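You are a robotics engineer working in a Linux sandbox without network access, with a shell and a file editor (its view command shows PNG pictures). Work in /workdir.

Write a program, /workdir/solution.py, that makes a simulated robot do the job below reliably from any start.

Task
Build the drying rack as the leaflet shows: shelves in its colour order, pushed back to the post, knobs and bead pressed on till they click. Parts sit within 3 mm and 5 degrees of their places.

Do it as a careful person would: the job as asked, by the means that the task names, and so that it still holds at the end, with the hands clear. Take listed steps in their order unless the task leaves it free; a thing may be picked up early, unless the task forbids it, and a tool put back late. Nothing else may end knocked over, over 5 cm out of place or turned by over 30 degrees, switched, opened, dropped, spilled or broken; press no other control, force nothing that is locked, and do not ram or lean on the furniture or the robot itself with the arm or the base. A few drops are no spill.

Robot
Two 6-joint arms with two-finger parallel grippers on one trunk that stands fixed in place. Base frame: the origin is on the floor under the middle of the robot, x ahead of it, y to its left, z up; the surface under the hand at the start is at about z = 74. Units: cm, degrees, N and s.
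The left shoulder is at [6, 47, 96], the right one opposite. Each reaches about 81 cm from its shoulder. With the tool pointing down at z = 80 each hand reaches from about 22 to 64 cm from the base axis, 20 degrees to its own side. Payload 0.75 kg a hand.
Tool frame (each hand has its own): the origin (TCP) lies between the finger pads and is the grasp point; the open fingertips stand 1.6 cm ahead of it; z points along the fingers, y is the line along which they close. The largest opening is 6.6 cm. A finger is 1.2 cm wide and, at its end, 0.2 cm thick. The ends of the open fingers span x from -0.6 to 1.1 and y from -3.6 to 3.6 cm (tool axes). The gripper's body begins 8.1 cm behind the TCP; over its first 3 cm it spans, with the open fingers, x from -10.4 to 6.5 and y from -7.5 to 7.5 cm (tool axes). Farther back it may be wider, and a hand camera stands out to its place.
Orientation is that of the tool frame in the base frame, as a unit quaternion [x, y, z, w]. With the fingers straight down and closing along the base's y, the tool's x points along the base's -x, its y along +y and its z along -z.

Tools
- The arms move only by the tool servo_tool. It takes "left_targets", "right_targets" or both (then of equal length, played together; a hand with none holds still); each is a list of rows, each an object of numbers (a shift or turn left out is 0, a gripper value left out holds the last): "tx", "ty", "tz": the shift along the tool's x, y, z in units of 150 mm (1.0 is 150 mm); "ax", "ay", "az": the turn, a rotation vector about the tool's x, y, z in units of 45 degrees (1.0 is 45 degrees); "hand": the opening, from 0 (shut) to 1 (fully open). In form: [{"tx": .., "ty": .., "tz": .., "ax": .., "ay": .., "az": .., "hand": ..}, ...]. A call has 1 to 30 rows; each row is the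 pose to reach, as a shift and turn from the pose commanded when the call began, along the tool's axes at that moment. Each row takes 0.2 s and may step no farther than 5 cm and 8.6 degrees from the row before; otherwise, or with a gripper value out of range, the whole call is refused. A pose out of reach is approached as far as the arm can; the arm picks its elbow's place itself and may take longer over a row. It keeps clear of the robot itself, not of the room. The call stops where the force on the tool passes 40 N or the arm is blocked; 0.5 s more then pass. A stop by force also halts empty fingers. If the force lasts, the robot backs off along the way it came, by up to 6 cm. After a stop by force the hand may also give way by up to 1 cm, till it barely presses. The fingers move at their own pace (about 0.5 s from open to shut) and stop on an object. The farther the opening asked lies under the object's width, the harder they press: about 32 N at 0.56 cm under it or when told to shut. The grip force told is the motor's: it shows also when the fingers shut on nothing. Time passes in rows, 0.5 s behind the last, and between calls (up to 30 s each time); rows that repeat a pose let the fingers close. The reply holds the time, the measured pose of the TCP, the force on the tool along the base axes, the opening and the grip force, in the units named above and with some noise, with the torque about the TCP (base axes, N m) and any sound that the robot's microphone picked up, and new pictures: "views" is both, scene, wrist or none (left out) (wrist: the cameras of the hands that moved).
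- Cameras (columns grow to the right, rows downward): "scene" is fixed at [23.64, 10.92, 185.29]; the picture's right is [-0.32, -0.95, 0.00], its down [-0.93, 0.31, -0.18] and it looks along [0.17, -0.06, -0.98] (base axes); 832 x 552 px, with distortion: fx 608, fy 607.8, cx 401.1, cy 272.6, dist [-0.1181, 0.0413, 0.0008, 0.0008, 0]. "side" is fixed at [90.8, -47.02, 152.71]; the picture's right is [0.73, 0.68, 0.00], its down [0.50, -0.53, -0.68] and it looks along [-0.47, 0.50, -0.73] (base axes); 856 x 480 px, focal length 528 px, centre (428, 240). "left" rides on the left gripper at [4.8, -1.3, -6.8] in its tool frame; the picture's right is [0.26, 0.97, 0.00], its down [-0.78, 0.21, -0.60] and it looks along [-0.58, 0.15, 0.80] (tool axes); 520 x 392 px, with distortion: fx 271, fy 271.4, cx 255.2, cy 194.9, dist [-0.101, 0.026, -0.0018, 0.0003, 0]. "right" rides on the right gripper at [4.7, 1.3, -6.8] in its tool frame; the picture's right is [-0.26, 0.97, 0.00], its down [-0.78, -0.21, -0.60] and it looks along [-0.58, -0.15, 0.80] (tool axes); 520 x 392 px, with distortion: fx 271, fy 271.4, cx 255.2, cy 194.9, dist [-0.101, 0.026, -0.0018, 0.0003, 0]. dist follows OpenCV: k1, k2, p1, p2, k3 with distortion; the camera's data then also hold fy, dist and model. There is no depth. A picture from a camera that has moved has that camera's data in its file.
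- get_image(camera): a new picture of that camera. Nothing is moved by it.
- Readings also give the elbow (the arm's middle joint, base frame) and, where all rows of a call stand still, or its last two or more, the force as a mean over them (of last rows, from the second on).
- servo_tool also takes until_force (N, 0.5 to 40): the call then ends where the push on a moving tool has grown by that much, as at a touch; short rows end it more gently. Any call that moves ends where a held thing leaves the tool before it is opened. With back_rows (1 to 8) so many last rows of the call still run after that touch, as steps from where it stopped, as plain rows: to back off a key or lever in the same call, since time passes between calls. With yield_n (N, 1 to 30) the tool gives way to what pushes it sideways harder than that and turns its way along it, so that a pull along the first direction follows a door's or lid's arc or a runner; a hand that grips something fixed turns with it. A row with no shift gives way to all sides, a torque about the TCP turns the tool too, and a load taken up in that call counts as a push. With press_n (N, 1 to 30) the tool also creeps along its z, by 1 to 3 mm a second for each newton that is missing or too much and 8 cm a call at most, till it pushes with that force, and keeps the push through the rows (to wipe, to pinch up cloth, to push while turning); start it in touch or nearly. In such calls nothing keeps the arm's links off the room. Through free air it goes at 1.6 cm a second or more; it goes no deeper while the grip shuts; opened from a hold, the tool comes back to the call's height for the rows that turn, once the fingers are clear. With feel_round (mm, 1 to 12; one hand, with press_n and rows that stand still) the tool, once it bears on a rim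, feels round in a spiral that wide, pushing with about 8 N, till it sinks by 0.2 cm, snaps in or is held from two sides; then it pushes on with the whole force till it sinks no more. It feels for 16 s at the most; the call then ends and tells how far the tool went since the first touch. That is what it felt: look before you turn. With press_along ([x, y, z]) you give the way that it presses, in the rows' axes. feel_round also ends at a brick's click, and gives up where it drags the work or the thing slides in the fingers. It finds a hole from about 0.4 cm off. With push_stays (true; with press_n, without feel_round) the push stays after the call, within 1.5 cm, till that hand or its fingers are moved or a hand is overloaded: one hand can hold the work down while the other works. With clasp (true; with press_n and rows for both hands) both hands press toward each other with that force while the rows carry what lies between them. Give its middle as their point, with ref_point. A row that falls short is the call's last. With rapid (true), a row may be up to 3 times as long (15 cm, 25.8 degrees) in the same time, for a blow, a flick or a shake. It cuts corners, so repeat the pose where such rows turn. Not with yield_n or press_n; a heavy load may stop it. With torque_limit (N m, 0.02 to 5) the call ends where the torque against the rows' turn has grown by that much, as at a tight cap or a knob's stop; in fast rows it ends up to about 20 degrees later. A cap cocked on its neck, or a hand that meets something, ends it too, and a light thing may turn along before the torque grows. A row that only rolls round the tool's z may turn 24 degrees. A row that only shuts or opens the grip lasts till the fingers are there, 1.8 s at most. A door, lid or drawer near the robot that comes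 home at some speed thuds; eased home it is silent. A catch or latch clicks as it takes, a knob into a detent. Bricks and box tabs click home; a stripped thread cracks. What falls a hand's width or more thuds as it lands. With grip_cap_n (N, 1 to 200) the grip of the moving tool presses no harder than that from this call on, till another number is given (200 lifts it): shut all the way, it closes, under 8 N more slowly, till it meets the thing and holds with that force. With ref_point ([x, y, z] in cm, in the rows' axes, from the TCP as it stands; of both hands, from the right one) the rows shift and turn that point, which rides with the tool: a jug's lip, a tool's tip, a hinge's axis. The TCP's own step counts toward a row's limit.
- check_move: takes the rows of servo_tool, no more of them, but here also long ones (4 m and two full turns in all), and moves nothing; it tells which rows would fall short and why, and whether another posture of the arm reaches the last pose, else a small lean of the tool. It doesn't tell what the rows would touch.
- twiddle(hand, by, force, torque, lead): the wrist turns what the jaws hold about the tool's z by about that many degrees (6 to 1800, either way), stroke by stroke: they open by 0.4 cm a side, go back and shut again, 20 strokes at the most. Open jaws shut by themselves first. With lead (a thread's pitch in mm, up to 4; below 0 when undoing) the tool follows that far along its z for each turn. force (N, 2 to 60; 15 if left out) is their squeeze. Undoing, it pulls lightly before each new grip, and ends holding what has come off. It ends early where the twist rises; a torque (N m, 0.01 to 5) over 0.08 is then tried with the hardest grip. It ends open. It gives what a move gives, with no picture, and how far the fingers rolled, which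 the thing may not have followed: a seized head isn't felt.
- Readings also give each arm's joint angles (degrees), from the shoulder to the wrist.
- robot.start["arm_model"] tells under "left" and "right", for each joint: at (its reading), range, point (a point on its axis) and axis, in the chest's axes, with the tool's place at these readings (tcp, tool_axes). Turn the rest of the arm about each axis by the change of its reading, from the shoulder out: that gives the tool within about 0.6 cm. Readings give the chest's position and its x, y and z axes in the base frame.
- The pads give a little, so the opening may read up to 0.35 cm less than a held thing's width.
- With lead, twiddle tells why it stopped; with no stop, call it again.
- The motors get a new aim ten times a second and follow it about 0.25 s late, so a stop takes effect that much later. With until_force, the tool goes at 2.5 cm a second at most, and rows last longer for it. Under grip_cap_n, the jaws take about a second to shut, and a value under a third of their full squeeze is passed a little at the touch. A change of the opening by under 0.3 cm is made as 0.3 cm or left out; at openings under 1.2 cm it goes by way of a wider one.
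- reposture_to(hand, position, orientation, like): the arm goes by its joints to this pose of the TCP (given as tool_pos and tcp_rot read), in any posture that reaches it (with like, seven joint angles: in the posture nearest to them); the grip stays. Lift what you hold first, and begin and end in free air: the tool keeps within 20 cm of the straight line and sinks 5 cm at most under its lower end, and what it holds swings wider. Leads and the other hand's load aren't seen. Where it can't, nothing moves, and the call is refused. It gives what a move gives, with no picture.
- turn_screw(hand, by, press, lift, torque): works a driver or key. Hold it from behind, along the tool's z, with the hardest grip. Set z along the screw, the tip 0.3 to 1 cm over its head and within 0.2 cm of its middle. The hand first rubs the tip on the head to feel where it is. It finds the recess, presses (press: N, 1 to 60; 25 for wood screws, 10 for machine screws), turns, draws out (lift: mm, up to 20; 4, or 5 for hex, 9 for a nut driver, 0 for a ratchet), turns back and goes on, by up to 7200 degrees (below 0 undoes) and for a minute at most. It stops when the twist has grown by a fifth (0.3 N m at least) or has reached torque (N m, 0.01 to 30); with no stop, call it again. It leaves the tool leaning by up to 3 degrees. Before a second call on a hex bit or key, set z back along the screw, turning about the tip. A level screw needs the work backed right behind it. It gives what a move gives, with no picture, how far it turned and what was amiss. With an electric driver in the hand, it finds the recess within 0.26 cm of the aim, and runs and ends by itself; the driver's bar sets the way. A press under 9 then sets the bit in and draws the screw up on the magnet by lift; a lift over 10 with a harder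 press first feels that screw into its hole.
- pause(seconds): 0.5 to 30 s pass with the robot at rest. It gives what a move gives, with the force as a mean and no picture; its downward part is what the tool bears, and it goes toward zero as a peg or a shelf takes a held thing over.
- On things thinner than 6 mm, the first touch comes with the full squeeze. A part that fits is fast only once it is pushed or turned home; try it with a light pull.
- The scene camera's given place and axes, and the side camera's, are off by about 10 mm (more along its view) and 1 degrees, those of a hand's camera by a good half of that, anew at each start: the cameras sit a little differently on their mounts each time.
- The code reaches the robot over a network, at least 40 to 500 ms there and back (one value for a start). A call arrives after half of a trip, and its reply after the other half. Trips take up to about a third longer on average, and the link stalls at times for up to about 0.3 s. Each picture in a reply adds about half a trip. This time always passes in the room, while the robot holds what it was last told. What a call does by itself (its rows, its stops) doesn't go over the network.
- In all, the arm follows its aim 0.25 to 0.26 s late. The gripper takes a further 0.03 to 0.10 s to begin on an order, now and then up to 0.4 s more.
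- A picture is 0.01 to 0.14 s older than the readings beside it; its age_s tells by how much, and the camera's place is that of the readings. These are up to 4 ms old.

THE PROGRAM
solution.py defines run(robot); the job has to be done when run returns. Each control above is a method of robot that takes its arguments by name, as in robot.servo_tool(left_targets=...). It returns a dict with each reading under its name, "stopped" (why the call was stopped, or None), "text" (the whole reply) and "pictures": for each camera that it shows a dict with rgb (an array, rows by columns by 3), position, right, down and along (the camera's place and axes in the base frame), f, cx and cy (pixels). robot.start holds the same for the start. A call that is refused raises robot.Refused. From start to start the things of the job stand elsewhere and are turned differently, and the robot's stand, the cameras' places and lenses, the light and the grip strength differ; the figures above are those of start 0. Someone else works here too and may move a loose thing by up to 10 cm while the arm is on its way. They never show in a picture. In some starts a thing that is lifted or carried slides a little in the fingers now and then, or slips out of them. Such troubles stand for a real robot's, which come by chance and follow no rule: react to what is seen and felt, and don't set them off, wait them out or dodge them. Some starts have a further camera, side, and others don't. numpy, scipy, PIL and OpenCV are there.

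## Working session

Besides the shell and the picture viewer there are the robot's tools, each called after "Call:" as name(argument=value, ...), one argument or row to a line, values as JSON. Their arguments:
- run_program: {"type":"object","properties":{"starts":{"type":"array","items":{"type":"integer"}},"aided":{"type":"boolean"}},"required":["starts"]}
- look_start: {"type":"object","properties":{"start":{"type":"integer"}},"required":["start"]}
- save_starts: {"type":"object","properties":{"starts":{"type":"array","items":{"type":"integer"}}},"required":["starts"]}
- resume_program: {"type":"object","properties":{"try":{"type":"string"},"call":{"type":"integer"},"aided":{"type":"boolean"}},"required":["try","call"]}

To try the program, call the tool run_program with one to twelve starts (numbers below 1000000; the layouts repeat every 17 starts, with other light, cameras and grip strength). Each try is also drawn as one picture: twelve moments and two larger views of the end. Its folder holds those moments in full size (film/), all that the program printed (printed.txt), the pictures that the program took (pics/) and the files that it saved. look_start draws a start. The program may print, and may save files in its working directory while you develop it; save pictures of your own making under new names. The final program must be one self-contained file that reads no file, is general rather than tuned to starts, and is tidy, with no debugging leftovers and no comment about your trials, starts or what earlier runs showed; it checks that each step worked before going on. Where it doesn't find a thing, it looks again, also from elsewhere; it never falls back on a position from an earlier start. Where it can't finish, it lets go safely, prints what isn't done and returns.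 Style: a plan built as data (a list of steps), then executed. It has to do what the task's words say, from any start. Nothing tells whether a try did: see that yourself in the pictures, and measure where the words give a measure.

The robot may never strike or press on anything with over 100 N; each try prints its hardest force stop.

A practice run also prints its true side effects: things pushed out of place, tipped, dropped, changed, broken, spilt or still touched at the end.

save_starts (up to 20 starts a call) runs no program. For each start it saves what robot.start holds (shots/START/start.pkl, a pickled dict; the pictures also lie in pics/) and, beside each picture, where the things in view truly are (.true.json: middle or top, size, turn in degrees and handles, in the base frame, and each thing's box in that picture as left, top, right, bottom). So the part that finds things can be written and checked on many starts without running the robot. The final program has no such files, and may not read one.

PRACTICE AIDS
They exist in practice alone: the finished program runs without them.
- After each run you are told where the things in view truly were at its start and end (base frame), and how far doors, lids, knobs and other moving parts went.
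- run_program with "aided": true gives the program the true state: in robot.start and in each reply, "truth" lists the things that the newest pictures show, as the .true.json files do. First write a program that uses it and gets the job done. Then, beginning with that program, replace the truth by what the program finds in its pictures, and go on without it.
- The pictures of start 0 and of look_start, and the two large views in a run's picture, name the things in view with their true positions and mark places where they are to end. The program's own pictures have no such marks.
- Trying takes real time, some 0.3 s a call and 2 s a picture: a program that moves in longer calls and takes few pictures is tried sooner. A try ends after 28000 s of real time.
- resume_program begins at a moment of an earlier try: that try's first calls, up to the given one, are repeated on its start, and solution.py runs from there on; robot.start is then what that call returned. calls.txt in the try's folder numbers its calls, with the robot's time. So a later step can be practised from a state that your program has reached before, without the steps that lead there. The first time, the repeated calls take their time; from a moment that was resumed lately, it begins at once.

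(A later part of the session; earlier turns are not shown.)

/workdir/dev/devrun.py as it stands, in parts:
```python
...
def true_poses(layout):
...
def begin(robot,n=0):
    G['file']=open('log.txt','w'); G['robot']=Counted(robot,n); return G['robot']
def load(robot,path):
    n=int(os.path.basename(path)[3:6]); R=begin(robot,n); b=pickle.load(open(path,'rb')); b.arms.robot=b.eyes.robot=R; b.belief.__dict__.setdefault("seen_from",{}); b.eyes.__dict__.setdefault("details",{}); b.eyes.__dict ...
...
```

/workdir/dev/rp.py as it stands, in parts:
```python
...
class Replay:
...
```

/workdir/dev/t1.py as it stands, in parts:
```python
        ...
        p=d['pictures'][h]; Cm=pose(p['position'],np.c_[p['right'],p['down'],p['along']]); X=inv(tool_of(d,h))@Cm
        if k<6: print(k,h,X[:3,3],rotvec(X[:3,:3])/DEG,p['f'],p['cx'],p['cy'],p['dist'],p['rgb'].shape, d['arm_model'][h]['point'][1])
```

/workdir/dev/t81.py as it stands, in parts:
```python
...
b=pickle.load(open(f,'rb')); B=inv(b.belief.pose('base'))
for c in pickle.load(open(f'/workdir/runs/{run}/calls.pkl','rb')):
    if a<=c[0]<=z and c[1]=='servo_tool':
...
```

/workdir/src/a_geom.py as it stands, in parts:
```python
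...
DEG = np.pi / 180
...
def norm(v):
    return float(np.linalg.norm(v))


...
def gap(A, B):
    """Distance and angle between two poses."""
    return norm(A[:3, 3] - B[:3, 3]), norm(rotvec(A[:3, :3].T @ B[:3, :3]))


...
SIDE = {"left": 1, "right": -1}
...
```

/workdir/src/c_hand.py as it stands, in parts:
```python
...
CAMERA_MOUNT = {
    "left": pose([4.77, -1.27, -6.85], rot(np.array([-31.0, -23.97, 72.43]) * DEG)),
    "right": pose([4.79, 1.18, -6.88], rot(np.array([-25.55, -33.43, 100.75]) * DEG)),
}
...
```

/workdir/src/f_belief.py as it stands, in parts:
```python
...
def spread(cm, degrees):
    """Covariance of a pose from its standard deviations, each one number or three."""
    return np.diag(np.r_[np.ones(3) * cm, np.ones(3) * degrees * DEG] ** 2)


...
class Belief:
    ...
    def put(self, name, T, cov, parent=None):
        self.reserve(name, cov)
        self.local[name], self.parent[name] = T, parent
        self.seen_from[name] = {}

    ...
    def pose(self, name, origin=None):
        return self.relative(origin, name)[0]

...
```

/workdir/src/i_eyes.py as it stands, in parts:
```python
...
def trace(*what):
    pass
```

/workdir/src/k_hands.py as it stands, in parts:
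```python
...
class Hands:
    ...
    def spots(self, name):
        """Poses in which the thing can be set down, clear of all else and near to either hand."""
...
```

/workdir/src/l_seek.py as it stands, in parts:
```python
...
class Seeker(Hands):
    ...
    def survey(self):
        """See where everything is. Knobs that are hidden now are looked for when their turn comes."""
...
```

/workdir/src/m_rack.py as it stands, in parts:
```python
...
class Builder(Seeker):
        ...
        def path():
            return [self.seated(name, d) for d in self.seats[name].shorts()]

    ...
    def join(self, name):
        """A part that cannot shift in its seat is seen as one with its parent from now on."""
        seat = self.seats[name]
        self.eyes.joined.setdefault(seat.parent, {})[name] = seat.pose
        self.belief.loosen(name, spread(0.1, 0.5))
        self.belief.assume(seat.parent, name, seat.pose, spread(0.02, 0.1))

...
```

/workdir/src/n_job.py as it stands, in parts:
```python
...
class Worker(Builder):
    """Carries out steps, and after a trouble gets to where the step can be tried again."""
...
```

```bash
cd /workdir; cat src/i_eyes.py; cat dev/rp.py; cat dev/lib.py; ls -d runs/*/calls.pkl | wc -l; grep -l "survey" dev/t*.py
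```

```text
# ------------------------------------------------------------------- seeing

SURE, FAINT = 0.5, 0.38
SHIFTED = spread((0.7, 0.7, 0.15), (2, 2, 7))
SLIPPED = spread((0.9, 0.05, 1.1), (1.5, 8, 1.5))


class Eyes:
    """Fits the things' shapes to pictures and tells the belief."""

    def __init__(self, robot, belief, arms):
        self.robot, self.belief, self.arms = robot, belief, arms
        self.to_tool, self.details, self.joined, self.gains = {}, {}, {}, {}
        self.slack = {"base": spread((0.7, 0.7, 0.01), (0.05, 0.05, 7)),
                      **{board: spread((0.5, 0.5, 0.03), (0.1, 0.1, 2)) for board in BOARDS}}
        for camera, picture in robot.start["pictures"].items():
            if camera in SIDE:
                self.to_tool[camera] = inv(camera_pose(picture)) @ tool_of(robot.start, camera)
                mount = find_mount(camera, [(View(picture), arms.opening[camera])])[0]
                belief.put(camera + " camera", mount, spread((0.03, 0.03, 0.06), 0.25), camera)
            else:
                T = camera_pose(picture)
                axes = twice(T[:3, :3])
                belief.put(camera + " camera", T, axes @ spread((1.0, 1.0, 1.8), 1.0) @ axes.T)

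    def picture(self, camera):
        reply = self.robot.get_image(camera=camera)
        picture = reply["pictures"][camera]
        self.arms.listen(reply)
        if camera in SIDE:
            self.arms.read_tool(camera, camera_pose(picture) @ self.to_tool[camera], self.belief.joints[camera])
        return View(picture, self.gains.get(camera, 1.0))

    def balance(self, camera, view, board):
        """Learn a camera's colour cast from a grey board."""
        P = apply(self.belief.pose(board, camera + " camera"), [(x, y, BOARD) for x in range(-13, 14) for y in range(-14, 15)])
        rgb = sample(view.image, view.project(P)[None])[0][view.shows(P)]
        casts = tint(rgb) - TINTS["board"]
        casts = casts[(np.linalg.norm(casts, axis=1) < 0.3) & (rgb[:, 1] > 50)]
        if len(casts) > 60:
            self.gains[camera] = view.gains * np.exp(-1.15 * np.insert(np.median(casts, 0), 1, 0))

    def screens(self, camera, members):
        """What may stand between a camera and some things."""
        belief, found = self.belief, []
        back = inv(belief.pose(camera + " camera"))
        for hand in SIDE:
            if hand == camera:
                found += finger_screens(belief.local[hand + " camera"], self.arms.opening[hand])
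            else:
                found.append((arm_boxes(hand, self.arms.posture(hand), self.arms.opening[hand]), back, 0.1))
        return found + [(kind.shape, back @ belief.pose(other), -0.04) for other, kind in KINDS.items()
                        if other in belief.local and other not in (*members, *BOARDS)]

    def members(self, name):
        """The thing and the parts that are fast on it, with their poses on it."""
        return {name: np.eye(4), **self.joined.get(name, {})}

    def model(self, camera, name):
        """The edges of a thing with all that is joined to it, or of a detail, and what may hide them from a camera."""
        members, *within = self.details.get(name) or [self.members(name)]
        return Group([(KINDS[other].shape, T) for other, T in members.items()], *within), self.screens(camera, members)

    def mind(self, detail, name, members, middle, reach, cm):
        """Make a frame of the edges within reach of a point of a thing; they may lie so many cm off their place."""
        self.details[detail] = members, middle, reach
        self.belief.put(detail, np.eye(4), spread(cm, 0.001), name)

    def in_fingers(self, name, cov):
        """The covariance of a held thing's pose that comes of its moving about the fingertips."""
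        arm = lever(self.belief.local[name][:3, 3] - FINGERTIP)
        return arm @ cov @ arm.T

    def verdicts(self, camera, *names):
        """Take a picture, and tell for each thing what is seen of it."""
        view = self.picture(camera)
        return {name: self.see(camera, view, name) for name in names}

    def look(self, camera, *names):
        """Take a picture, and tell which of the things it shows where they are thought to be, or near there."""
        return {name for name, seen in self.verdicts(camera, *names).items() if seen}

    def see(self, camera, view, name):
        """True if the thing is found, False if it is missing, None if too little of it can be seen."""
        belief, eye = self.belief, camera + " camera"
        prior, doubt = belief.pose(name, eye), belief.doubt(name, eye)
        axes = twice(belief.pose(belief.parent[name], eye)[:3, :3])
        held = belief.parent[name] in SIDE
        slack = self.in_fingers(name, SLIPPED) if held else self.slack.get(name, SHIFTED)
        (shape, screens), within = self.model(camera, name), name in self.details
        cov = doubt + spread(0.06, 0.2 if within else 0.5)
        match = fit_shape(view, shape, prior, cov, screens)
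        if match is None:
            return None
        across = belief.holder(name) not in (None, camera)
        bold = not within and len(match.points) > 35 and not (across and is_small(name))
        if bold and match.support < SURE + (0 if across else 0.25 if held else 0.12):
            wide = doubt + axes @ slack @ axes.T
            other = fit_shape(view, shape, prior, wide, screens)
            if other is not None and other.support > match.support + (0.2 if across else 0.08) and len(other.points) > 30:
                match, cov = other, wide
        noise, back = self.noise(view, match), twice(match.pose[:3, :3].T)
        seen = belief.likeness(name, eye, back @ noise @ back.T)
        damp = np.linalg.inv(np.eye(6) + match.information @ noise * 0.16)
        information, doubt = damp @ match.information, belief.doubt(seen, eye)
        pull = damp @ ((match.information + np.linalg.inv(cov)) @ offset(prior, match.pose)
                       - match.information @ offset(prior, belief.pose(seen, eye)))
        surprise = pull @ np.linalg.lstsq(information + information @ doubt @ information, pull, rcond=1e-9)[0]
        trace("see", camera, name, view, match, prior, surprise)
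        doubtful = across or surprise > 100 > len(match.points)
        if match.support < (FAINT if surprise < 25 else SURE + 0.15 * doubtful if bold else np.inf):
            return None if surprise < 8 and match.support > 0.75 * FAINT else False
        if name == "bead" and not held and overlap(view, name, match.pose) < 0.25:
            return False
        if surprise > 25:
            belief.loosen(name, slack)
        belief.learn(eye, seen, information, pull)
        if name in BOARDS:
            self.balance(camera, view, name)
        return True

    @staticmethod
    def noise(view, match):
        """How far off a match may be because a picture shows edges a little beside the shape's."""
        middle = match.points.mean(0)
        far, sight = norm(middle), unit(middle)
        aside = match.points - np.outer(match.points @ sight, sight)
        _, sizes, ways = np.linalg.svd(aside / np.sqrt(len(aside)), full_matrices=False)
        size = match.points.std(0).sum() * 0.8
        wide, thin = (0.012 + 0.25 * far / view.focal[0]) / np.clip([size, 1.8 * sizes[1]], 0.2, size)
        axes = lever(match.pose[:3, 3] - middle) @ twice(frame((0, 0, 0), sight, ways[0])[:3, :3])
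        across = 0.008 + 0.0006 * far
        return axes @ spread((across, across, far * (thin + 0.001)), 0.08 + 0.6 * np.array([thin, thin, wide]) / DEG) @ axes.T


def trace(*what):
    pass
"""Open-loop replay of a recorded run."""
from devrun import *
import devrun
class Replay:
    class Refused(Exception): pass
    def __init__(s,run,n):
        s.d='/workdir/runs/'+run; s.C={c[0]:c for c in pickle.load(open(s.d+'/calls.pkl','rb'))}; s.n=n
        pics=sorted((f for f in glob.glob(s.d+'/pics/*.png') if not os.path.basename(f).startswith('000')),key=lambda f:int(os.path.basename(f).split('_')[0]))
        s.pics=dict(zip([k for k,c in s.C.items() if c[1]=='get_image'],pics))
        s.start=[c[3] for k,c in s.C.items() if k<=n and 'time' in c[3]][-1]
    def pic(s,n):
        p=json.load(open(s.pics[n][:-3]+'json')); p['rgb']=cv2.imread(s.pics[n])[...,::-1].copy(); return p
    def step(s,kind,**kw):
        s.n+=1; c=s.C[s.n]; assert c[1]==kind and (kind!='get_image' or kw==c[2]),('diverged',s.n,kind,c[1])
        return dict(c[3],pictures={kw['camera']:s.pic(s.n)} if kind=='get_image' else {})
    def get_image(s,**kw): return s.step('get_image',**kw)
    def servo_tool(s,**kw): return s.step('servo_tool',**kw)
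def at(run,step,out='/tmp/rp'):
    f=glob.glob(f'/workdir/runs/{run}/ck_*_{step.replace(" ","_")}.pkl')[0]; n=int(os.path.basename(f).split('_')[1])
    os.makedirs(out,exist_ok=True); os.chdir(out); P=Replay(run,n); R=begin(P,n); b=pickle.load(open(f,'rb')); b.arms.robot=b.eyes.robot=R; b.arms.reply=P.start
    if not hasattr(b.eyes,'joined'):
        b.eyes.joined={}; b.eyes.gains={}
        for name in b.seats:
            if b.placed(name) and (name=='bead' or not b.is_level(name)): b.join(name)
    return b,P,R
def skip(b,P,R,n):
    """Feed the readings up to call n."""
    while P.n<n:
        P.n+=1; R.n+=1
        if 'time' in P.C[P.n][3]: b.arms.read(P.C[P.n][3])
def view(b,P,R,n):
    skip(b,P,R,n-1); P.n=R.n=n-1; cam=P.C[n][2]['camera']; return cam,b.eyes.picture(cam)
import glob,os
_here='/workdir/src'
for _f in ['_head.py']+sorted(os.path.basename(f) for f in glob.glob(_here+'/[a-y]_*.py')):
    exec(compile(open(_here+'/'+_f).read(),_here+'/'+_f,'exec'),globals())
import pickle,json,sys,time
np.set_printoptions(precision=2,suppress=True,linewidth=200)
119
dev/t34.py
dev/t37.py
```

```bash
cd /workdir; cat src/e_parts.py; cat dev/devrun.py
```

```text
# ------------------------------------------------------------------ the kit
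# The rack's frame is that of its base: x to the right, y to the back, z up from the base's top.

TABLE = 74.0
BOARD, BOARD_HALF = 0.6, (15.0, 16.5)
BASE = (8.8, 7.6, 2.0)
SLOT_X, SLOT_Y, POST_Y = 6.1, -0.8, 5.63
TENON, PANEL_TOP, EAR_HOLE, EAR_TOP = 1.6, 15.0, 18.2, 19.9
PLATE = 0.43
RAILS = [1.28 + 3.5 * level for level in range(4)]
POST = (0.595, 15.0)
POST_DEPTH = 1.8
ROD_HEAD, ROD_LENGTH, ROD_TIP = 1.7, 14.7, 1.0
SHELF_HALF, SHELF_HIGH, TONGUE_END, PEG_Y, PEG_TOP = 5.75, 0.82, -10.32, -8.84, 1.77
KNOB = (1.05, 0.9)
BEAD = (1.1, 1.0)


@dataclass
class Grip:
    """The tool's pose in a thing's frame, the width between the fingers, and how much it is disliked."""
    tool: np.ndarray
    width: float
    cost: float


@dataclass
class Kind:
    """What is known of a sort of thing: turns are the ways in which it is like itself, rests those in which it can lie."""
    shape: Shape
    boxes: Boxes
    grips: list = ()
    turns: list = (np.eye(4),)
    rests: list = (np.eye(4),)


def grips(point, across, way, width, tilts, cost=0.0, flips=(1, -1)):
    """Pinches whose fingertips reach a point along a way, tilted about the line between them."""
    found = []
    for tilt in tilts:
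        tip = np.array(point, float) - np.multiply(way, 0.49 * abs(math.sin(tilt * DEG)))
        for flip in flips:
            tool = frame(tip, rot(np.multiply(across, tilt * DEG)) @ way, np.multiply(across, flip))
            found.append(Grip(tool @ shift(-0.38, 0, -TIP), width, cost + (tilt / 45) ** 2))
    return found


SPINS = [turn(EZ, a * DEG) for a in range(0, 360, 15)]
LYING = turn(EX, 90 * DEG)
UPSIDE_DOWN = turn(EX, np.pi)
LEANING = shift(z=1.0) @ turn(EX, 58.6 * DEG)


def base_kind():
    x, y, high = BASE
    a, b, front, back = SLOT_X - 0.483, SLOT_X + 0.483, SLOT_Y - 3.04, SLOT_Y + 3.04
    spans = [(-x, x, -y, front, -high, 0), (-x, x, back, y, -high, 0), (-a, a, front, back, -high, 0),
             (b, x, front, back, -high, 0), (-x, -b, front, back, -high, 0)]
    shape = Shape([box(*s) for s in spans], rims=[((0, POST_Y, 0), EZ, 0.615)])
    walls = [g for side in (-1, 1)
             for g in grips((side * (b + x) / 2, SLOT_Y, -0.85), EX, -EZ, x - b, range(-45, 46, 15))]
    return Kind(shape, Boxes.of((-x, x, -y, y, -high, 0)), walls, rests=[shift(z=high)])


def panel_kind(inward):
    """A side panel whose rails lie toward +x (inward 1) or -x."""
    t, face = PLATE, inward * (PLATE + 0.8)
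    ear = Solid([(a * (t - c), b * (1.6 - c), z) for a in (-1, 1) for b in (-1, 1)
                 for c, z in ((0, PANEL_TOP), (0, EAR_TOP - 0.2), (0.18, EAR_TOP))])
    rails = [Solid([(x, y, top - down) for x in (inward * t, face)
                    for y, down in ((-5.5, 0.7), (-5.5, 0.3), (-4.85, 0), (5.5, 0), (5.5, 0.7))]) for top in RAILS]
    plate, tenon = (-t, t, -5.5, 5.5, 0, PANEL_TOP), (-t, t, -2.98, 2.98, -TENON, 0)
    foot = Solid([(a * (t - c), b * (2.98 - c), z) for a in (-1, 1) for b in (-1, 1)
                  for c, z in ((0, 0), (0, 0.2 - TENON), (0.18, -TENON))])
    shape = Shape([box(*plate), foot, ear] + rails, rims=[((x, 0, EAR_HOLE), EX, 0.58) for x in (-t, t)])
    boxes = Boxes.of(plate, tenon, (-t, t, -1.6, 1.6, PANEL_TOP, EAR_TOP),
                     *[(inward * t, face, -5.5, 5.5, top - 0.7, top) for top in RAILS])
    pinches = grips((0, 0, EAR_HOLE - 1.9), EX, -EZ, 2 * t, range(-50, 51, 10))
    for grip in pinches:
        foot_in_view = -0.1 < grip.tool[2, 0] < 0.4
        grip.cost += 0.0 if foot_in_view else 0.8
    return Kind(shape, boxes, pinches, rests=[shift(z=t) @ turn(EY, -inward * 90 * DEG)])


def post_kind():
    r, length = POST
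    pinches = [g for deep, cost in ((2.4, 0.0), (1.2, 0.5))
               for g in grips((0, 0, length - deep), EX, -EZ, 2 * r, range(0, 57, 8), cost)]
    return Kind(Shape([drum(r, 0, length, bevel=0.1)]), Boxes.of((-r, r, -r, r, 0, length)), pinches, SPINS,
                [shift(z=r) @ LYING])


def yoke_kind():
    a, b, h = SLOT_X - 0.5, SLOT_X + 0.5, PLATE
    spans = [(-8, 8, -2.6, -1.64, -h, h), (-8, 8, 1.64, 2.6, -h, h), (-a, a, -1.64, 1.64, -h, h),
             (b, 8, -1.64, 1.64, -h, h), (-8, -b, -1.64, 1.64, -h, h)]
    pinches = [g for x in (0, 4) for deep, cost in ((0.25, 0.0), (-0.14, 0.8))
               for g in grips((x, 0, -h - deep), EY, -EZ, 5.2, range(-40, 41, 10), cost + 0.2 * x)]
    return Kind(Shape([box(*s) for s in spans]), Boxes.of((-8, 8, -2.6, 2.6, -h, h)), pinches,
                [np.eye(4), turn(EZ, np.pi), UPSIDE_DOWN, turn(EY, np.pi)], [shift(z=h)])


def rod_kind():
    """The rod lies along z, with the underside of its head at the origin."""
    shape = Shape([drum(1.095, -ROD_HEAD, 0, bevel=0.2), drum(0.495, 0, ROD_LENGTH - ROD_TIP),
                   drum(0.376, ROD_LENGTH - ROD_TIP, ROD_LENGTH, bevel=0.1)])
    boxes = Boxes.of((-1, 1, -1, 1, -ROD_HEAD, 0), (-0.47, 0.47, -0.47, 0.47, 0, ROD_LENGTH))
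    return Kind(shape, boxes, grips((0, -0.7, -0.85), EX, -EY, 2.11, range(-50, 11, 10), flips=(1,)), SPINS,
                [shift(z=1.1) @ turn(EX, 92.5 * DEG)])


def shelf_kind():
    w, l, h = 5.555, SHELF_HALF, SHELF_HIGH
    inner = l - 0.94
    back = Solid([(a * (w - dx), l - dy, z) for a in (-1, 1) for z in (0, h)
                  for dx, dy in ((0, 0.94), (0, 0.475), (0.41, 0))])
    outline = [(1.69, -l)] + [(0.94 + 0.75 * math.cos(a), TONGUE_END + 0.75 - 0.75 * math.sin(a))
                              for a in np.arange(4) * np.pi / 6]
    solids = [box(-w, w, -l, -inner, 0, h), back, box(-w, 0.97 - w, -inner, inner, 0, h),
              box(w - 0.97, w, -inner, inner, 0, h), drum(0.39, h, PEG_TOP, 0, PEG_Y),
              Solid([(a * x, y, z) for x, y in outline for a in (-1, 1) for z in (0, h)])]
    solids += [box(k * 1.71 - 0.54, k * 1.71 + 0.54, -inner, inner, 0, 0.33) for k in range(-2, 3)]
    boxes = Boxes.of((-w, w, -l, l, 0, h), (-1.69, 1.69, TONGUE_END, -l, 0, h),
                     (-0.39, 0.39, PEG_Y - 0.39, PEG_Y + 0.39, h, PEG_TOP))
    pinches = [g for y, cost in ((-8.8, 0.0), (-7.5, 0.1))
               for g in grips((0, y, 0.12), EX, -EZ, 3.38, (-16, -8, 0, 4, 8, 12, 16, 24, 32), cost)]
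    return Kind(Shape(solids), boxes, pinches)


def knob_kind():
    """The knob stands along z with its hole below."""
    r, h = KNOB
    pinches = (grips((0, 0, 0.4 - h), EX, -EZ, 2 * r, (0, 10, 20, 30, 40, 48))
               + grips((0, 0, h - 0.4), EX, EZ, 2 * r, (40, 50)))
    return Kind(Shape([drum(r, -h, h, bevel=0.2)]), Boxes.of((-r, r, -r, r, -h, h)), pinches, SPINS,
                [shift(z=h), shift(z=r) @ LYING, shift(z=h) @ UPSIDE_DOWN])


def bead_kind():
    """The bead's hole opens toward -z."""
    r, h = BEAD
    return Kind(Shape([drum(r, -h, h, bevel=0.2)], rims=[((0, 0, -h), EZ, 0.5)]), Boxes.of((-r, r, -r, r, -h, h)),
                grips((0, -0.42, 0.1), EX, -EY, 2 * r, (-45, 0, 20, 30, 38, 45)), SPINS,
                [shift(z=r) @ LYING, shift(z=h), shift(z=h) @ UPSIDE_DOWN])


def board_kind(side):
    """A board that the kit is laid out on, with the holders of its parts."""
    (w, l), x = BOARD_HALF, -12.5 * side
    span = (-w, w, -l, l, 0, BOARD)
    holders = [(x - 1.6, x + 1.6, 5.2, 14.8, 0, 2.2)] + {
        1: [(10, 13, 5, 8, 0, 2.0), (-0.5, 0.5, 11.3, 14.9, 0, 2.0), (6.5, 7.5, 11.3, 14.9, 0, 2.0)],
        -1: [(-5.2, -4.2, 10.4, 15.2, 0, 1.5), (0.2, 1.2, 10.4, 15.2, 0, 1.5), (-12.4, -10.6, 4.8, 7.4, 0, 0.95)]}[side]
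    return Kind(Shape([box(*span)]), Boxes.of(span, *holders))


def leaflet_kind():
    """The leaflet leans on its stand, with the middle of its lower edge over the origin."""
    corners = apply(LEANING, [(-21, 0, 0), (21, 0, 0), (21, 29.7, 0), (-21, 29.7, 0)])
    shape = Shape([], lines=zip(corners, np.roll(corners, 1, 0)), blank=[Solid([*corners, *corners + EY * 0.2])])
    return Kind(shape, Boxes.join([Boxes.of((-21, 21, 0, 29.7, -3, 0), margin=1.0).at(LEANING), Boxes.of((-21, 21, 9, 20, 0, 16))]))


TINTS = {"blue": (-0.35, 0.44), "green": (-0.55, -0.5), "yellow": (0.2, -0.95), "red": (0.97, -0.08), "bead": (0.29, 0.56),
         "base": (0.28, -0.37), "rod": (0.28, -0.37), "post": (0.24, -0.35), "panel": (0.2, -0.33), "yoke": (0.03, -0.05),
         "board": (-0.03, -0.06), "table": (0.16, -0.29)}
COLOURS = ("blue", "green", "yellow", "red")
COLOURED = [colour + sort for colour in COLOURS for sort in (" shelf", " knob")]
BOARDS = ("left board", "right board")
HOLDERS = {"left panel": ("left board", shift(-12.5, 10, BOARD + TENON)), "post": ("left board", shift(11.5, 6.5, BOARD)),
           "rod": ("left board", frame((-3.32, 13.1, 2.1), EX, EZ)), "right panel": ("right board", shift(12.5, 10, BOARD + TENON)),
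           "yoke": ("right board", shift(-2, 12.8, 2.03)), "bead": ("right board", frame((-11.5, 6.1, 1.7), EX, EZ))}
SOCKETS = {"left panel": TENON, "right panel": TENON, "post": 1.4}
SHELF_KIND, KNOB_KIND = shelf_kind(), knob_kind()
KINDS = {"base": base_kind(), "left panel": panel_kind(1), "right panel": panel_kind(-1), "post": post_kind(),
         "yoke": yoke_kind(), "rod": rod_kind(), "bead": bead_kind(),
         "left board": board_kind(1), "right board": board_kind(-1), "leaflet": leaflet_kind(),
         **{c + " shelf": SHELF_KIND for c in COLOURS}, **{c + " knob": KNOB_KIND for c in COLOURS}}
"""Development harness: tracing, truth start, checkpoints."""
import lib
from lib import *
import traceback
class Counted:
    def __init__(s,robot,n=0): s.robot=robot; s.n=n; s.start=robot.start; s.Refused=robot.Refused; s.last=robot.start; s.truth={}
    def __getattr__(s,k):
        f=getattr(s.robot,k)
        def g(**kw):
            r=f(**kw); s.n+=1
            if 'time' in r: s.last=r
            extra={a:b for a,b in r.items() if not a.startswith(('left_','right_','chest','time','text','pictures','truth','stopped','taken','stops so','left joints','right joints'))}
            if extra or r['stopped']: log('   !',k,r['stopped'],extra)
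            CALLS.append((s.n,k,kw,{a:b for a,b in r.items() if a not in('pictures','text')}))
            return r
        return g
CALLS=[]; G={}
def log(*a):
    R=G.get('robot'); line=('%4d %6.1f '%(R.n,R.last['time']) if R else '')+' '.join(str(x) for x in a).replace('array','')
    G['file'].write(line+'\n'); G['file'].flush()
U=np.array([1,1,1,57.3,57.3,57.3])
def trace(kind,*a):
    if kind=='see':
        cam,name,view,m,prior,sur=a
        log('  see',cam,name,'sup %.2f n %d far %.0f sur %.0f'%(m.support,len(m.points),norm(m.points.mean(0)),sur),offset(prior,m.pose)*U)
        if G.get('view') is not view: G['view']=view; G['im']=cv2.resize(np.uint8(view.rgb.clip(0,255))[...,::-1],None,fx=2,fy=2,interpolation=cv2.INTER_CUBIC)
        for u,v in (view.project(m.points)+0.5)*2-0.5: cv2.circle(G['im'],(int(round(u)),int(round(v))),1,(0,255,0) if m.support>=lib.SURE else (255,0,255),-1)
        os.makedirs('ov',exist_ok=True); cv2.imwrite('ov/%03d_%s.jpg'%(G['robot'].n,cam),G['im'])
    elif kind=='nose':
        b,h=a; seat=b.seats[h.name]; P=b.belief.pose('nose','mouth')@inv(h.put); sh=b.short(h); S=seat.before(sh)
        log('  nose %5.2f'%sh,apply(P,seat.nose)-apply(S,seat.nose),offset(S,P)[3:]/DEG,b.arms.reply[h.hand+'_contact_force'],'lean %.2f'%(b.way(h.name)@(b.belief.pose(seat.parent)-b.belief.pose('base')@b.in_rack(seat.parent))[:3,3]),'sd',np.sqrt(np.diag((lambda L:L@b.belief.doubt('nose','mouth')@L.T)(lever(apply(P,seat.nose)-(P@h.put)[:3,3])))[:3]))
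    elif kind=='press':
        b,sunk,N,goals=a
        log('  press',N,'sunk %.2f'%sunk,*[(hand,offset(goals[hand],b.arms.tool(hand))*U,b.arms.reply[hand+'_contact_force']) for hand in goals])
    elif kind=='spot':
        cam,name,sc,T=a; t=G.get('truth',{}).get(name)
        log('  spot',cam,name,sc,'' if T is None else T[:3,3],'' if t is None or T is None else 'err %s %.0f'%(T[:3,3]-t[:3,3],gap(T,t)[1]/DEG))
    elif kind=='hole':
        view,name,T,ratio=a; u,v=view.project(T[:3,3]).astype(int); im=np.pad(np.uint8(view.rgb.clip(0,255)),((40,40),(40,40),(0,0)))[v:v+80,u:u+80,::-1]
        log('  hole',name,'%.2f slant %.2f'%(ratio,unit(inv(T)[:3,3])[2])); os.makedirs('ov',exist_ok=True); cv2.imwrite('ov/hole_%03d_%03d.png'%(G['robot'].n,ratio*100),im)
    elif kind=='trouble': log('TROUBLE',a[0])
    elif kind=='seat': log('  seat',a[0],a[1]*U)
    else: log(' ',kind,*a)
lib.trace=trace
def start_truth(layout):
    th={}
    for f in glob.glob(f'/workdir/shots/{layout}/pics/*.true.json'):
        for t in json.load(open(f))['things']: th[t['name'],tuple(t['centre'])]=t
    return list(th.values())
def which_layout(start):
    b=[t for t in start['truth'] if t['name']=='rack base'][0]['centre']
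    return min(range(17),key=lambda s:norm(np.array([t for t in start_truth(s) if t['name']=='rack base'][0]['centre'])-b))
def colour_of(layout,t):
    st=pickle.load(open(f'/workdir/shots/{layout}/start.pkl','rb')); best=None
    for cam in('scene','side'):
        p=st['pictures'][cam]; v=View(p)
        for tt in json.load(open(f'/workdir/shots/{layout}/pics/000_{cam}.true.json'))['things']:
            if tt['name']==t['name'] and tt['centre']==t['centre'] and 'box' in tt:
                x0,y0,x1,y1=tt['box']; px=v.rgb[max(y0,0):y1,max(x0,0):x1].reshape(-1,3).astype(float); r,g,b=px.T; s=px.sum(1)+30
                sc={'blue':((b-r)/s>0.2)&(b>g*1.2)&(g>r),'green':((g-r)/s>0.15)&(g>b*1.2),'yellow':((g-b)/s>0.24)&(r>g),'red':((r-g)/s>0.3)}
                for c,m in sc.items():
                    if (c in('blue','yellow'))==(t['centre'][1]>np.mean([u['centre'][1] for u in start_truth(layout) if u['name']=='side panel'])) and len(m) and (best is None or m.mean()>best[0]): best=(m.mean(),c)
    return best[1] if best else '?'
def true_poses(layout):
    out={}; T=start_truth(layout); pans=sorted([t for t in T if t['name']=='side panel'],key=lambda t:-t['centre'][1])
    for t,nm,sg in zip(pans,('left','right'),(1,-1)):
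        yaw=(t['yaw']-(0 if sg>0 else 180))*DEG; P=flat(*t['centre'][:2],74.6+TENON,yaw)@shift(-0.4*sg,0,0); out[nm+' panel']=P
        out[nm+' board']=moved(P@shift(12.5*sg,-10,0),EZ*(74-P[2,3]))
    for t in T:
        n=t['name']; c=np.array(t['centre']); yaw=t.get('yaw',0)*DEG
        if n=='rack base': out['base']=flat(c[0],c[1],76,yaw)
        if n=='stop post': out['post']=flat(c[0],c[1],74.6,0)
        if n=='yoke': out['yoke']=flat(c[0],c[1],76.03,yaw)
        if n=='handle rod': out['rod']=frame(c,out['left board'][:3,0],EZ)@shift(z=-6.42)
        if n=='end bead': out['bead']=frame(c,out['right board'][:3,0],EZ)
        if n=='slatted shelf': out[colour_of(layout,t)+' shelf']=flat(c[0],c[1],c[2]-0.89,yaw)@shift(0,2.28,0)
        if n=='shelf knob': out[colour_of(layout,t)+' knob']=flat(*c,0)@turn(EX,(t['tilt'] if t['tilt']>60 else 0)*DEG)
    for kind in(' shelf',' knob'):
        if '?'+kind in out: out[[c+kind for c in COLOURS if c+kind not in out][0]]=out.pop('?'+kind)
    return out
def init_from_truth(b,layout):
    for n,T in true_poses(layout).items():
        b.belief.put(n,T,spread((0.15,0.15,0.05),(0.3,0.3,1.0)) if 'shelf' not in n and 'knob' not in n else spread(0.2,(3,3,1)))
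def save(b,step):
    R=G['robot']; b.arms.robot=b.eyes.robot=None; rep=b.arms.reply; b.arms.reply=None
    pickle.dump(b,open('ck_%03d_%s.pkl'%(R.n,step.replace(' ','_')),'wb')); b.arms.robot=b.eyes.robot=R; b.arms.reply=rep
def begin(robot,n=0):
    G['file']=open('log.txt','w'); G['robot']=Counted(robot,n); return G['robot']
def load(robot,path):
    n=int(os.path.basename(path)[3:6]); R=begin(robot,n); b=pickle.load(open(path,'rb')); b.arms.robot=b.eyes.robot=R; b.belief.__dict__.setdefault("seen_from",{}); b.eyes.__dict__.setdefault("details",{}); b.eyes.__dict__.setdefault("slack",{}); b.__dict__.setdefault('clicked',set()); b.arms.__dict__.setdefault('clicks',0); b.fixed=[FURNITURE]; b.__dict__.setdefault('clutter',Boxes.of()); b.__dict__.setdefault('decoys',[]); b.__dict__.setdefault('overhead',['scene']); b.arms.read(R.start); return b
def finish():
    pickle.dump(CALLS,open('calls.pkl','wb'))
SHORT={'look over the table':'survey','read the leaflet':'leaflet','set the base straight':'base','press the bead on':'bead','push the base back':'push','make room for the shelves':'room','take the hands away':'end'}
for i,c in enumerate(COLOURS): SHORT['check the rack up to shelf %d'%(i+1)]='check%d'%(i+1); SHORT['slide shelf %d in'%(i+1)]=c+' shelf'; SHORT['press knob %d on'%(i+1)]=c+' knob'
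def short(step): return SHORT.get(step.text,step.text.replace('fit the ',''))
def steps(b,plan):
    try:
        for step in plan:
            save(b,short(step)); log('STEP',short(step))
            if b.perform(step): log('GIVE UP'); b.give_up(); print('failed',step.text); break
    except Exception as e:
        log(traceback.format_exc()); print('crashed',step.text,repr(e))
    finish()
def find_ck(start):
    """The newest checkpoint that was saved at the moment this resumed try begins."""
    best=None
    for f in sorted(glob.glob('/workdir/runs/*/ck_*.pkl')):
        d=os.path.dirname(f); n=int(os.path.basename(f)[3:6])
        if not os.path.exists(d+'/log.txt'): continue
        if d not in G: G[d]={int(l[:4]):float(l[5:12]) for l in open(d+'/log.txt') if l[:4].strip().isdigit() and ' STEP ' in l}
        if abs(G[d].get(n,-9)-start['time'])<3.0:
            b=pickle.load(open(f,'rb'))
            e=sum(norm(b.belief.joints[h]-joints_of(start,h)) for h in SIDE)+abs(G[d][n]-start['time'])*0.001
            if best is None or e<=best[0]+1e-9: best=e,f
    return best[1]
def resume(robot):
    f=find_ck(robot.start); b=load(robot,f); log('from',f); b.__class__=Worker
    for k,v in dict(sites=None,heavy=set(),reserved=Boxes.of(),unexamined=set(),lost=set(),failed=[],engaged=None,latest=None).items(): b.__dict__.setdefault(k,v)
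    b.seats=dict(SEATS); b.__dict__.setdefault('misses',{n:[] for n in KINDS}); b.eyes.slack['base']=spread((0.7, 0.7, 0.01), (0.05, 0.05, 7))
    for i,c in enumerate(COLOURS): b.seats[c+' shelf']=shelf_seat(i); b.seats[c+' knob']=knob_seat(c)
    for c in COLOURS:
        n=c+' shelf'
        if b.belief.parent.get(n,1) is None: T=b.belief.pose(n); b.belief.loosen(n,spread((0,0,0.5),0)); b.belief.assume(None,n,flat(*T[:2,3],b.ground(T[:3,3]),yaw_of(T)),spread((50,50,0.08),(1,1,500)))
    for n in b.seats:
        if b.placed(n) and n.split()[-1] in LOOSE: b.eyes.slack[n]=LOOSE[n.split()[-1]]
    return b,os.path.basename(f)[7:-4].replace('_',' ')
def guess_layout(start):
    p=np.array(start['pictures']['scene']['position'])
    for f in glob.glob('/workdir/shots/*/start.pkl'):
        if norm(np.array(pickle.load(open(f,'rb'))['pictures']['scene']['position'])-p)<0.05: return int(f.split('/')[-2])%17
_resume=resume
def resume(robot):
    b,s=_resume(robot)
    for n in BOARDS:
        if n not in b.eyes.slack:
            b.eyes.slack[n]=spread((0.5, 0.5, 0.03), (0.1, 0.1, 2)); T=b.belief.pose(n); b.belief.assume(None,n,flat(*T[:2,3],TABLE,yaw_of(T)),FLAT)
    return b,s
```

```bash
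cd /workdir; cat dev/t37.py; echo ------; cat dev/t34.py; ls runs/048_start123/pics | head -12; ls runs/*/ck_000_survey.pkl | wc -l; cat src/d_view.py
```

```text
from det import *
for s in map(int,sys.argv[1:]):
    b=still(s); b.stand_aside=lambda:None; b.watch=b.rest=lambda *a:False; b.find=lambda n:None
    try: b.survey()
    except Exception as e: print(s,repr(e)); continue
    b.arms.robot=b.eyes.robot=None; del b.eyes.picture, b.stand_aside,b.watch,b.rest,b.find; b.arms.reply=None
    pickle.dump(b,open('/tmp/dt/w%d.pkl'%s,'wb'))
------
from det import *
import devrun
for s in map(int,sys.argv[1:]):
    b=still(s); os.makedirs('/tmp/dt/%d'%s,exist_ok=True); os.chdir('/tmp/dt/%d'%s); G['file']=open('log.txt','w'); G['truth']=truth(s); lib.trace=devrun.trace
    b.stand_aside=lambda:None; b.watch=b.rest=lambda *a:False; b.find=lambda n:log('FIND',n); t0=time.time()
    try: b.survey(); v=b.eyes.picture('scene'); colour_order(v,b.belief.pose('leaflet','scene camera'))
    except Exception: log(traceback.format_exc())
    log('time %.0f'%(time.time()-t0),len(b.clutter.centres))
000_left.json
000_left.png
000_right.json
000_right.png
000_scene.json
000_scene.png
000_side.json
000_side.png
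004_scene.json
004_scene.png
007_left.json
007_left.png
97
# ---------------------------------------------------------------- pictures


def camera_pose(picture):
    R = np.c_[picture["right"], picture["down"], picture["along"]]
    u, _, vt = np.linalg.svd(R)
    return pose(picture["position"], u @ vt)


def sample(image, uv):
    """Bilinear samples of an image at an array of pixel positions."""
    shape = uv.shape[:-1]
    uv = uv.reshape(shape[0], -1, 2).astype(np.float32)
    out = cv2.remap(image, uv, None, cv2.INTER_LINEAR, borderMode=cv2.BORDER_REPLICATE)
    return out.reshape(shape + image.shape[2:])


class View:
    """One picture: its lens, and how well lines at given places fit its edges."""

    BINS = 8

    def __init__(self, picture, gains=1.0):
        self.rgb, self.gains = np.float32(np.asarray(picture["rgb"]) * gains), gains
        self.size = np.array(self.rgb.shape[1::-1])
        self.focal = np.array([picture["f"], picture.get("fy", picture["f"])])
        self.middle = np.array([picture["cx"], picture["cy"]]) + PIXEL_ORIGIN
        self.dist = np.array(picture.get("dist", np.zeros(5)), float)
        image = cv2.GaussianBlur(self.rgb, (0, 0), 0.7)
        self.image = image
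        level = cv2.GaussianBlur(image.mean(2), (0, 0), 2.5)[..., None] + 25
        mix = np.array([[1, 1, 1], [2.4, -2.4, 0], [1.1, 1.1, -2.2]], np.float32) / 3
        colour = image @ mix.T
        self.slope = np.dstack([cv2.Scharr(colour, -1, 1, 0) / 32, cv2.Scharr(colour, -1, 0, 1) / 32])
        self.level = level[..., 0]
        self.maps = {}

    def project(self, P):
        """Pixels of points in the camera's frame."""
        k1, k2, p1, p2, k3 = self.dist
        z = np.maximum(P[..., 2], 0.05)
        x, y = P[..., 0] / z, P[..., 1] / z
        r2 = np.minimum(x * x + y * y, 4.0)
        k = 1 + r2 * (k1 + r2 * (k2 + r2 * k3))
        return np.stack([x * k + 2 * p1 * x * y + p2 * (r2 + 2 * x * x),
                         y * k + p1 * (r2 + 2 * y * y) + 2 * p2 * x * y], -1) * self.focal + self.middle

    def rays(self, uv):
        """Directions in the camera's frame of pixels, scaled to a depth of 1."""
        uv = np.asarray(uv, float)
        P = np.ones(uv.shape[:-1] + (3,))
        P[..., :2] = (uv - self.middle) / self.focal
        for _ in range(8):
            P[..., :2] += (uv - self.project(P)) / self.focal
        return P

    def shows(self, P, border=3):
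        uv = self.project(P)
        return (P[..., 2] > 1) & (uv > border).all(-1) & (uv < self.size - 1 - border).all(-1)

    def lines(self, P, tangents, pivot):
        """Pixels and normals of edge points, and how they move as their body is nudged about a pivot."""
        uv = self.project(P)
        D = np.stack([self.project(P + e * 1e-3) - uv for e in np.eye(3)], -1) * 1e3
        along = np.einsum("nij,nj->ni", D, tangents)
        normal = np.c_[-along[:, 1], along[:, 0]] / (np.linalg.norm(along, axis=1)[:, None] + 1e-9)
        J = np.concatenate([D, np.cross((P - pivot)[:, None], D)], 2)
        return uv, normal, J, np.linalg.norm(along, axis=1)

    def edge_map(self, blur):
        """For each direction, how near each pixel is to an edge that runs that way."""
        if blur not in self.maps:
            gx, gy = self.slope[..., :3], self.slope[..., 3:]
            xx, xy, yy = [np.einsum("ijk,ijk->ij", a, b) for a, b in ((gx, gx), (gx, gy), (gy, gy))]
            size = cv2.sqrt(xx + yy) / self.level
            size = size * size / (size * size + WEAK_EDGE ** 2 * 2)
            angle = cv2.phase(xx - yy, 2 * xy)
            grow = cv2.getStructuringElement(cv2.MORPH_ELLIPSE, (2 * blur - 1, 2 * blur - 1))
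            maps = []
            for k in range(self.BINS):
                m = size * np.maximum(np.cos(angle - np.float32(2 * np.pi * k / self.BINS)), 0) ** 2
                maps.append(cv2.GaussianBlur(cv2.dilate(m, grow), (0, 0), blur * 0.6))
            self.maps[blur] = np.array(maps)
        return self.maps[blur]

    def crossings(self, uv, normal, reach):
        """The edges met along each normal: their distances and strengths (0 to 1)."""
        steps = np.arange(-reach - 1, reach + 2)
        tangent = np.c_[normal[:, 1], -normal[:, 0]]
        grid = uv[:, None] + steps[None, :, None] * normal[:, None]
        slope = sum(sample(self.slope, grid + k * tangent[:, None]) for k in (-1.2, 0, 1.2)) / 3
        across = np.linalg.norm(slope[..., :3] * normal[:, None, :1] + slope[..., 3:] * normal[:, None, 1:], axis=2)
        along = np.linalg.norm(slope[..., :3] * tangent[:, None, :1] + slope[..., 3:] * tangent[:, None, 1:], axis=2)
        a, b, c = across[:, :-2], across[:, 1:-1], across[:, 2:]
        peak = (b > a) & (b >= c)
        place = steps[1:-1] + np.where(peak, 0.5 * (a - c) / np.minimum(a - 2 * b + c, -1e-6), 0)
        size = np.maximum(b - 1.5 * along[:, 1:-1], 0) / sample(self.level, grid[:, 1:-1])
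        strength = np.where(peak, size ** 2 / (size ** 2 + WEAK_EDGE ** 2), 0)
        best = np.argsort(-strength, axis=1)[:, :5]
        return np.take_along_axis(place, best, 1), np.take_along_axis(strength, best, 1)


PIXEL_ORIGIN = 0.0
WEAK_EDGE = 0.016


def visible_edges(view, shape, T, screens, spacing=4.0, limit=600):
    """The edge points of a shape at pose T (camera frame) that nothing hides, thinned out evenly.

    screens lists (shape, pose in the camera's frame, margin) of what may stand before it.
    """
    eye = inv(T)[:3, 3]
    points, tangents = shape.outline(eye)
    P = apply(T, points)
    index = np.flatnonzero(view.shows(P))
    if len(index):
        pixels = np.linalg.norm(view.project(P[index] + tangents[index] @ T[:3, :3].T * EDGE_STEP)
                                - view.project(P[index]), axis=1)
        run = np.cumsum(pixels)
        spacing = max(min(spacing, run[-1] / 40), 1.0, run[-1] / (limit * 2.2))
        index = index[np.diff(np.floor(run / spacing), prepend=-1) > 0]
        index = index[~shape.hides(eye, points[index], -0.025)]
    for other, place, margin in screens:
        if len(index):
            back = inv(place)
            index = index[~other.hides(back[:3, 3], apply(back, P[index]), margin)]
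    return points[index], tangents[index], index


@dataclass
class Match:
    """A shape fitted to a picture."""
    pose: np.ndarray
    information: np.ndarray
    support: float
    points: np.ndarray
    cost: float


def refine(view, points, tangents, T, prior, weight, widths):
    """Pull edge points onto the picture's edges; weight is the inverse covariance about the prior pose."""
    for width in widths:
        uv, normal, J, _ = view.lines(apply(T, points), tangents @ T[:3, :3].T, T[:3, 3])
        J = np.einsum("ni,nij->nj", normal, J)
        place, strength = view.crossings(uv, normal, int(2.5 * width + 1.5))
        start, d = offset(prior, T), np.zeros(6)
        noise = (0.3 ** 2 + 0.2 * width ** 2) * max(1.0, len(points) / 25)
        for _ in range(4):
            near = strength * np.exp(-0.5 * ((place - (J @ d)[:, None]) / width) ** 2)
            share = near / (near.sum(1, keepdims=True) + 0.25)
            H = (J * share.sum(1)[:, None]).T @ J / noise
            d = np.linalg.solve(H + weight, J.T @ (share * place).sum(1) / noise - weight @ start)
        T = nudge(T, d)
    d = offset(prior, T)
    return Match(T, H, float(near.max(1).mean()), apply(T, points), float(d @ weight @ d))


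def fit_shape(view, shape, prior, cov, screens=(), tries=5):
    """The pose of a shape in the camera's frame that fits the picture best, near a prior pose."""
    points, tangents, _ = visible_edges(view, shape, prior, screens)
    if len(points) < 12:
        return None
    weight = np.linalg.inv(cov)
    starts = search_poses(view, points, tangents, prior, cov, tries)
    found = [refine(view, points, tangents, T, prior, weight, (2.5, 1.6, 1.0)) for T in starts]
    best = max(found, key=lambda m: m.support - 0.004 * m.cost)
    points, tangents, _ = visible_edges(view, shape, best.pose, screens, 3.0)
    if len(points) < 12:
        return None
    return refine(view, points, tangents, best.pose, prior, weight, (1.2, 0.8, 0.8))


def search_poses(view, points, tangents, prior, cov, keep):
    """A random search, ever narrower, for poses whose edges lie on the picture's."""
    rng = np.random.default_rng(1)
    pick = np.linspace(0, len(points) - 1, min(len(points), 130)).astype(int)
    P, tangents = apply(prior, points[pick]), tangents[pick] @ prior[:3, :3].T
    uv, normal, J, _ = view.lines(P, tangents, prior[:3, 3])
    root = np.linalg.cholesky(cov)
    _, spread, modes = np.linalg.svd(np.einsum("ni,nij->nj", normal, J) @ root / np.sqrt(len(P)), full_matrices=False)
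    if spread[0] < 1.2:
        return [prior]
    modes = root @ modes.T
    bins = np.round(np.arctan2(normal[:, 1], normal[:, 0]) / np.pi * view.BINS).astype(int) % view.BINS
    J = (J @ modes).reshape(-1, 6).astype(np.float32)

    def score(z, blur):
        at = uv + (z.astype(np.float32) @ J.T).reshape(len(z), -1, 2)
        u, v = np.clip(np.round(at), 0, view.size - 1).astype(int).transpose(2, 0, 1)
        return view.edge_map(blur)[bins, v, u].mean(1) - 0.004 * (z * z).sum(1)

    def best_apart(z, value, count, apart):
        chosen = []
        for i in np.argsort(-value)[:400]:
            if len(chosen) < count and all(norm((z[i] - c) * spread) > apart for c in chosen):
                chosen.append(z[i])
        return np.array(chosen)

    count = int(np.clip(60 * np.prod(np.maximum(spread / 2.5, 1)), 300, 9000))
    z = rng.normal(size=(count, 6)) * np.where(spread > 1, 1.3, 0)
    for blur, count, step in ((4, 4 * keep, 2.2), (2, 2 * keep, 1.0)) if spread[0] > 4 else ((2, 2 * keep, 1.0),):
        z = best_apart(z, score(z, blur), count, blur * 0.8)
        for _ in range(3):
            near = z[:, None] + rng.normal(size=(len(z), 30, 6)) * np.minimum(step / spread, 0.6)
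            near[:, 0] = z
            z = near[np.arange(len(z)), score(near.reshape(-1, 6), blur).reshape(len(z), -1).argmax(1)]
    return [prior] + [nudge(prior, modes @ c) for c in best_apart(z, score(z, 2), keep, 1.5)]


def find_mount(hand, shots):
    """Where a hand's camera truly sits, from its fingers in pictures given as (view, opening)."""
    nominal = inv(CAMERA_MOUNT[hand])
    lever = np.eye(6)
    lever[:3, 3:] = -skew(nominal[:3, 3])
    cov = lever @ np.diag([0.5, 0.5, 0.6] + [0.35 * DEG] * 3) ** 2 @ lever.T
    weight = np.linalg.inv(cov)
    sets = []
    for view, opening in shots:
        points = np.concatenate([FINGERS[w].points + EY * w * opening / 2 for w in (-1, 1)])
        tangents = np.concatenate([FINGERS[w].tangents for w in (-1, 1)])
        keep = view.shows(apply(nominal, points), 12)
        sets.append((view, points[keep], tangents[keep]))
    view, points, tangents = sets[0]
    starts = search_poses(view, points, tangents, nominal, cov, 10)
    found = [refine(view, points, tangents, T, nominal, weight, (3, 2, 1.2, 0.8)) for T in starts]

    def worth(m):
        uv, normal, _, _ = view.lines(apply(m.pose, points), tangents @ m.pose[:3, :3].T, m.pose[:3, 3])
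        sides = [sample(view.image, (uv + k * normal)[None])[0].max(1) for k in (-3, 3)]
        return m.support - 0.004 * m.cost - np.mean(np.minimum(*sides) > 80)

    best = max(found, key=worth)
    T = best.pose
    for _ in range(2):
        total, pull = weight.copy(), weight @ offset(T, nominal)
        for view, points, tangents in sets:
            m = refine(view, points, tangents, T, T, weight, (1.5, 0.8, 0.8))
            total += m.information
            pull += (m.information + weight) @ offset(T, m.pose)
        T = nudge(T, np.linalg.solve(total, pull))
    return inv(T), best.support
```

```bash
cd /workdir/dev; cat > t94.py <<'E'
"""The survey on recorded pictures: errors and margins."""
from rp import *
import re
runs={}
for f in sorted(glob.glob('/workdir/runs/*/ck_000_survey.pkl')):
    d=os.path.dirname(f)
    if os.path.exists(d+'/calls.pkl'): runs[int(d.split('start')[1])]=os.path.basename(d)
part,of=int(sys.argv[1]),int(sys.argv[2]); only=[int(a) for a in sys.argv[3:]]
TP={}
for s in (only or sorted(runs)[part::of]):
    run=runs[s]; os.makedirs('/tmp/sv/%d'%s,exist_ok=True); os.chdir('/tmp/sv/%d'%s)
    old=pickle.load(open(f'/workdir/runs/{run}/ck_000_survey.pkl','rb'))
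    C={c[0]:c for c in pickle.load(open(f'/workdir/runs/{run}/calls.pkl','rb'))}
    n=min(k for k,c in C.items() if c[1]=='get_image' and c[2]['camera']=='scene')
    P=Replay(run,n-1); R=begin(P,n-1)
    def p0(cam):
        p=json.load(open(f'{P.d}/pics/000_{cam}.json')); p['rgb']=cv2.imread(f'{P.d}/pics/000_{cam}.png')[...,::-1].copy(); return p
    R.start=P.start=dict(P.start,pictures={'scene':p0('scene')},arm_model=pickle.load(open('/workdir/shots/0/start.pkl','rb'))['arm_model'])
    b=Worker(R)
    for h in SIDE: b.belief.put(h+' camera',CAMERA_MOUNT[h],spread(0.03,0.25),h)
    finds=[]; spots={}
    b.stand_aside=lambda:None; b.watch=b.rest=lambda *a:False; b.find=finds.append
    def tr(kind,*a):
        if kind=='spot': spots[a[1]]=a[2]
        devrun.trace(kind,*a)
    lib.trace=tr; t0=time.time()
    try: b.survey()
    except Exception as e: finds.append(repr(e))
    T=TP.setdefault(s%17,None) or true_poses(s%17); TP[s%17]=T
    names=[k for k in T if k in b.belief.local]
    d={k:(b.belief.pose(k)-T[k])[:2,3] for k in names}; m=np.median(list(d.values()),0)
    bad=[(k,round(norm(d[k]-m),1),round(gap(b.belief.pose(k),T[k])[1]/DEG)) for k in names if norm(d[k]-m)>2.5 or (gap(b.belief.pose(k),T[k])[1]>10*DEG and k.split()[-1] in('shelf','board','base','panel'))]
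    print(s,s%17,'%.0fs'%(time.time()-t0),' '.join('%s %s'%(k[0]+k.split()[-1][:2],'/'.join('%.2f'%x for x in v[:2])) for k,v in spots.items() if 'knob' not in k),'BAD %s'%bad if bad else '','FIND %s'%finds if finds else '',flush=True)
E
(OMP_NUM_THREADS=1 python t94.py 0 2 > /tmp/sv0.txt 2>&1 &) ; OMP_NUM_THREADS=1 timeout 560 python t94.py 1 2 > /tmp/sv1.txt 2>&1; cat /tmp/sv0.txt /tmp/sv1.txt | sort -n | cut -c1-220
```

```text
                                                   ~~^^^^^^^^^
                                                   ~~^^^^^^^^^
                ~~~~^^^^^^^^^^^^^^^^^^^^^^^^^^^^^^
                ~~~~^^^^^^^^^^^^^^^^^^^^^^^^^^^^^^
    R.start=P.start=dict(P.start,pictures={'scene':p0('scene')},arm_model=pickle.load(open('/workdir/shots/0/start.pkl','rb'))['arm_model'])
    R.start=P.start=dict(P.start,pictures={'scene':p0('scene')},arm_model=pickle.load(open('/workdir/shots/0/start.pkl','rb'))['arm_model'])
    p=json.load(open(f'{P.d}/pics/000_{cam}.json')); p['rgb']=cv2.imread(f'{P.d}/pics/000_{cam}.png')[...,::-1].copy(); return p
    p=json.load(open(f'{P.d}/pics/000_{cam}.json')); p['rgb']=cv2.imread(f'{P.d}/pics/000_{cam}.png')[...,::-1].copy(); return p
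  File "/workdir/dev/t94.py", line 17, in p0
  File "/workdir/dev/t94.py", line 17, in p0
  File "/workdir/dev/t94.py", line 18, in <module>
  File "/workdir/dev/t94.py", line 18, in <module>
FileNotFoundError: [Errno 2] No such file or directory: '/workdir/runs/027_start0/pics/000_scene.json'
FileNotFoundError: [Errno 2] No such file or directory: '/workdir/runs/032_start2/pics/000_scene.json'
Traceback (most recent call last):
Traceback (most recent call last):
```

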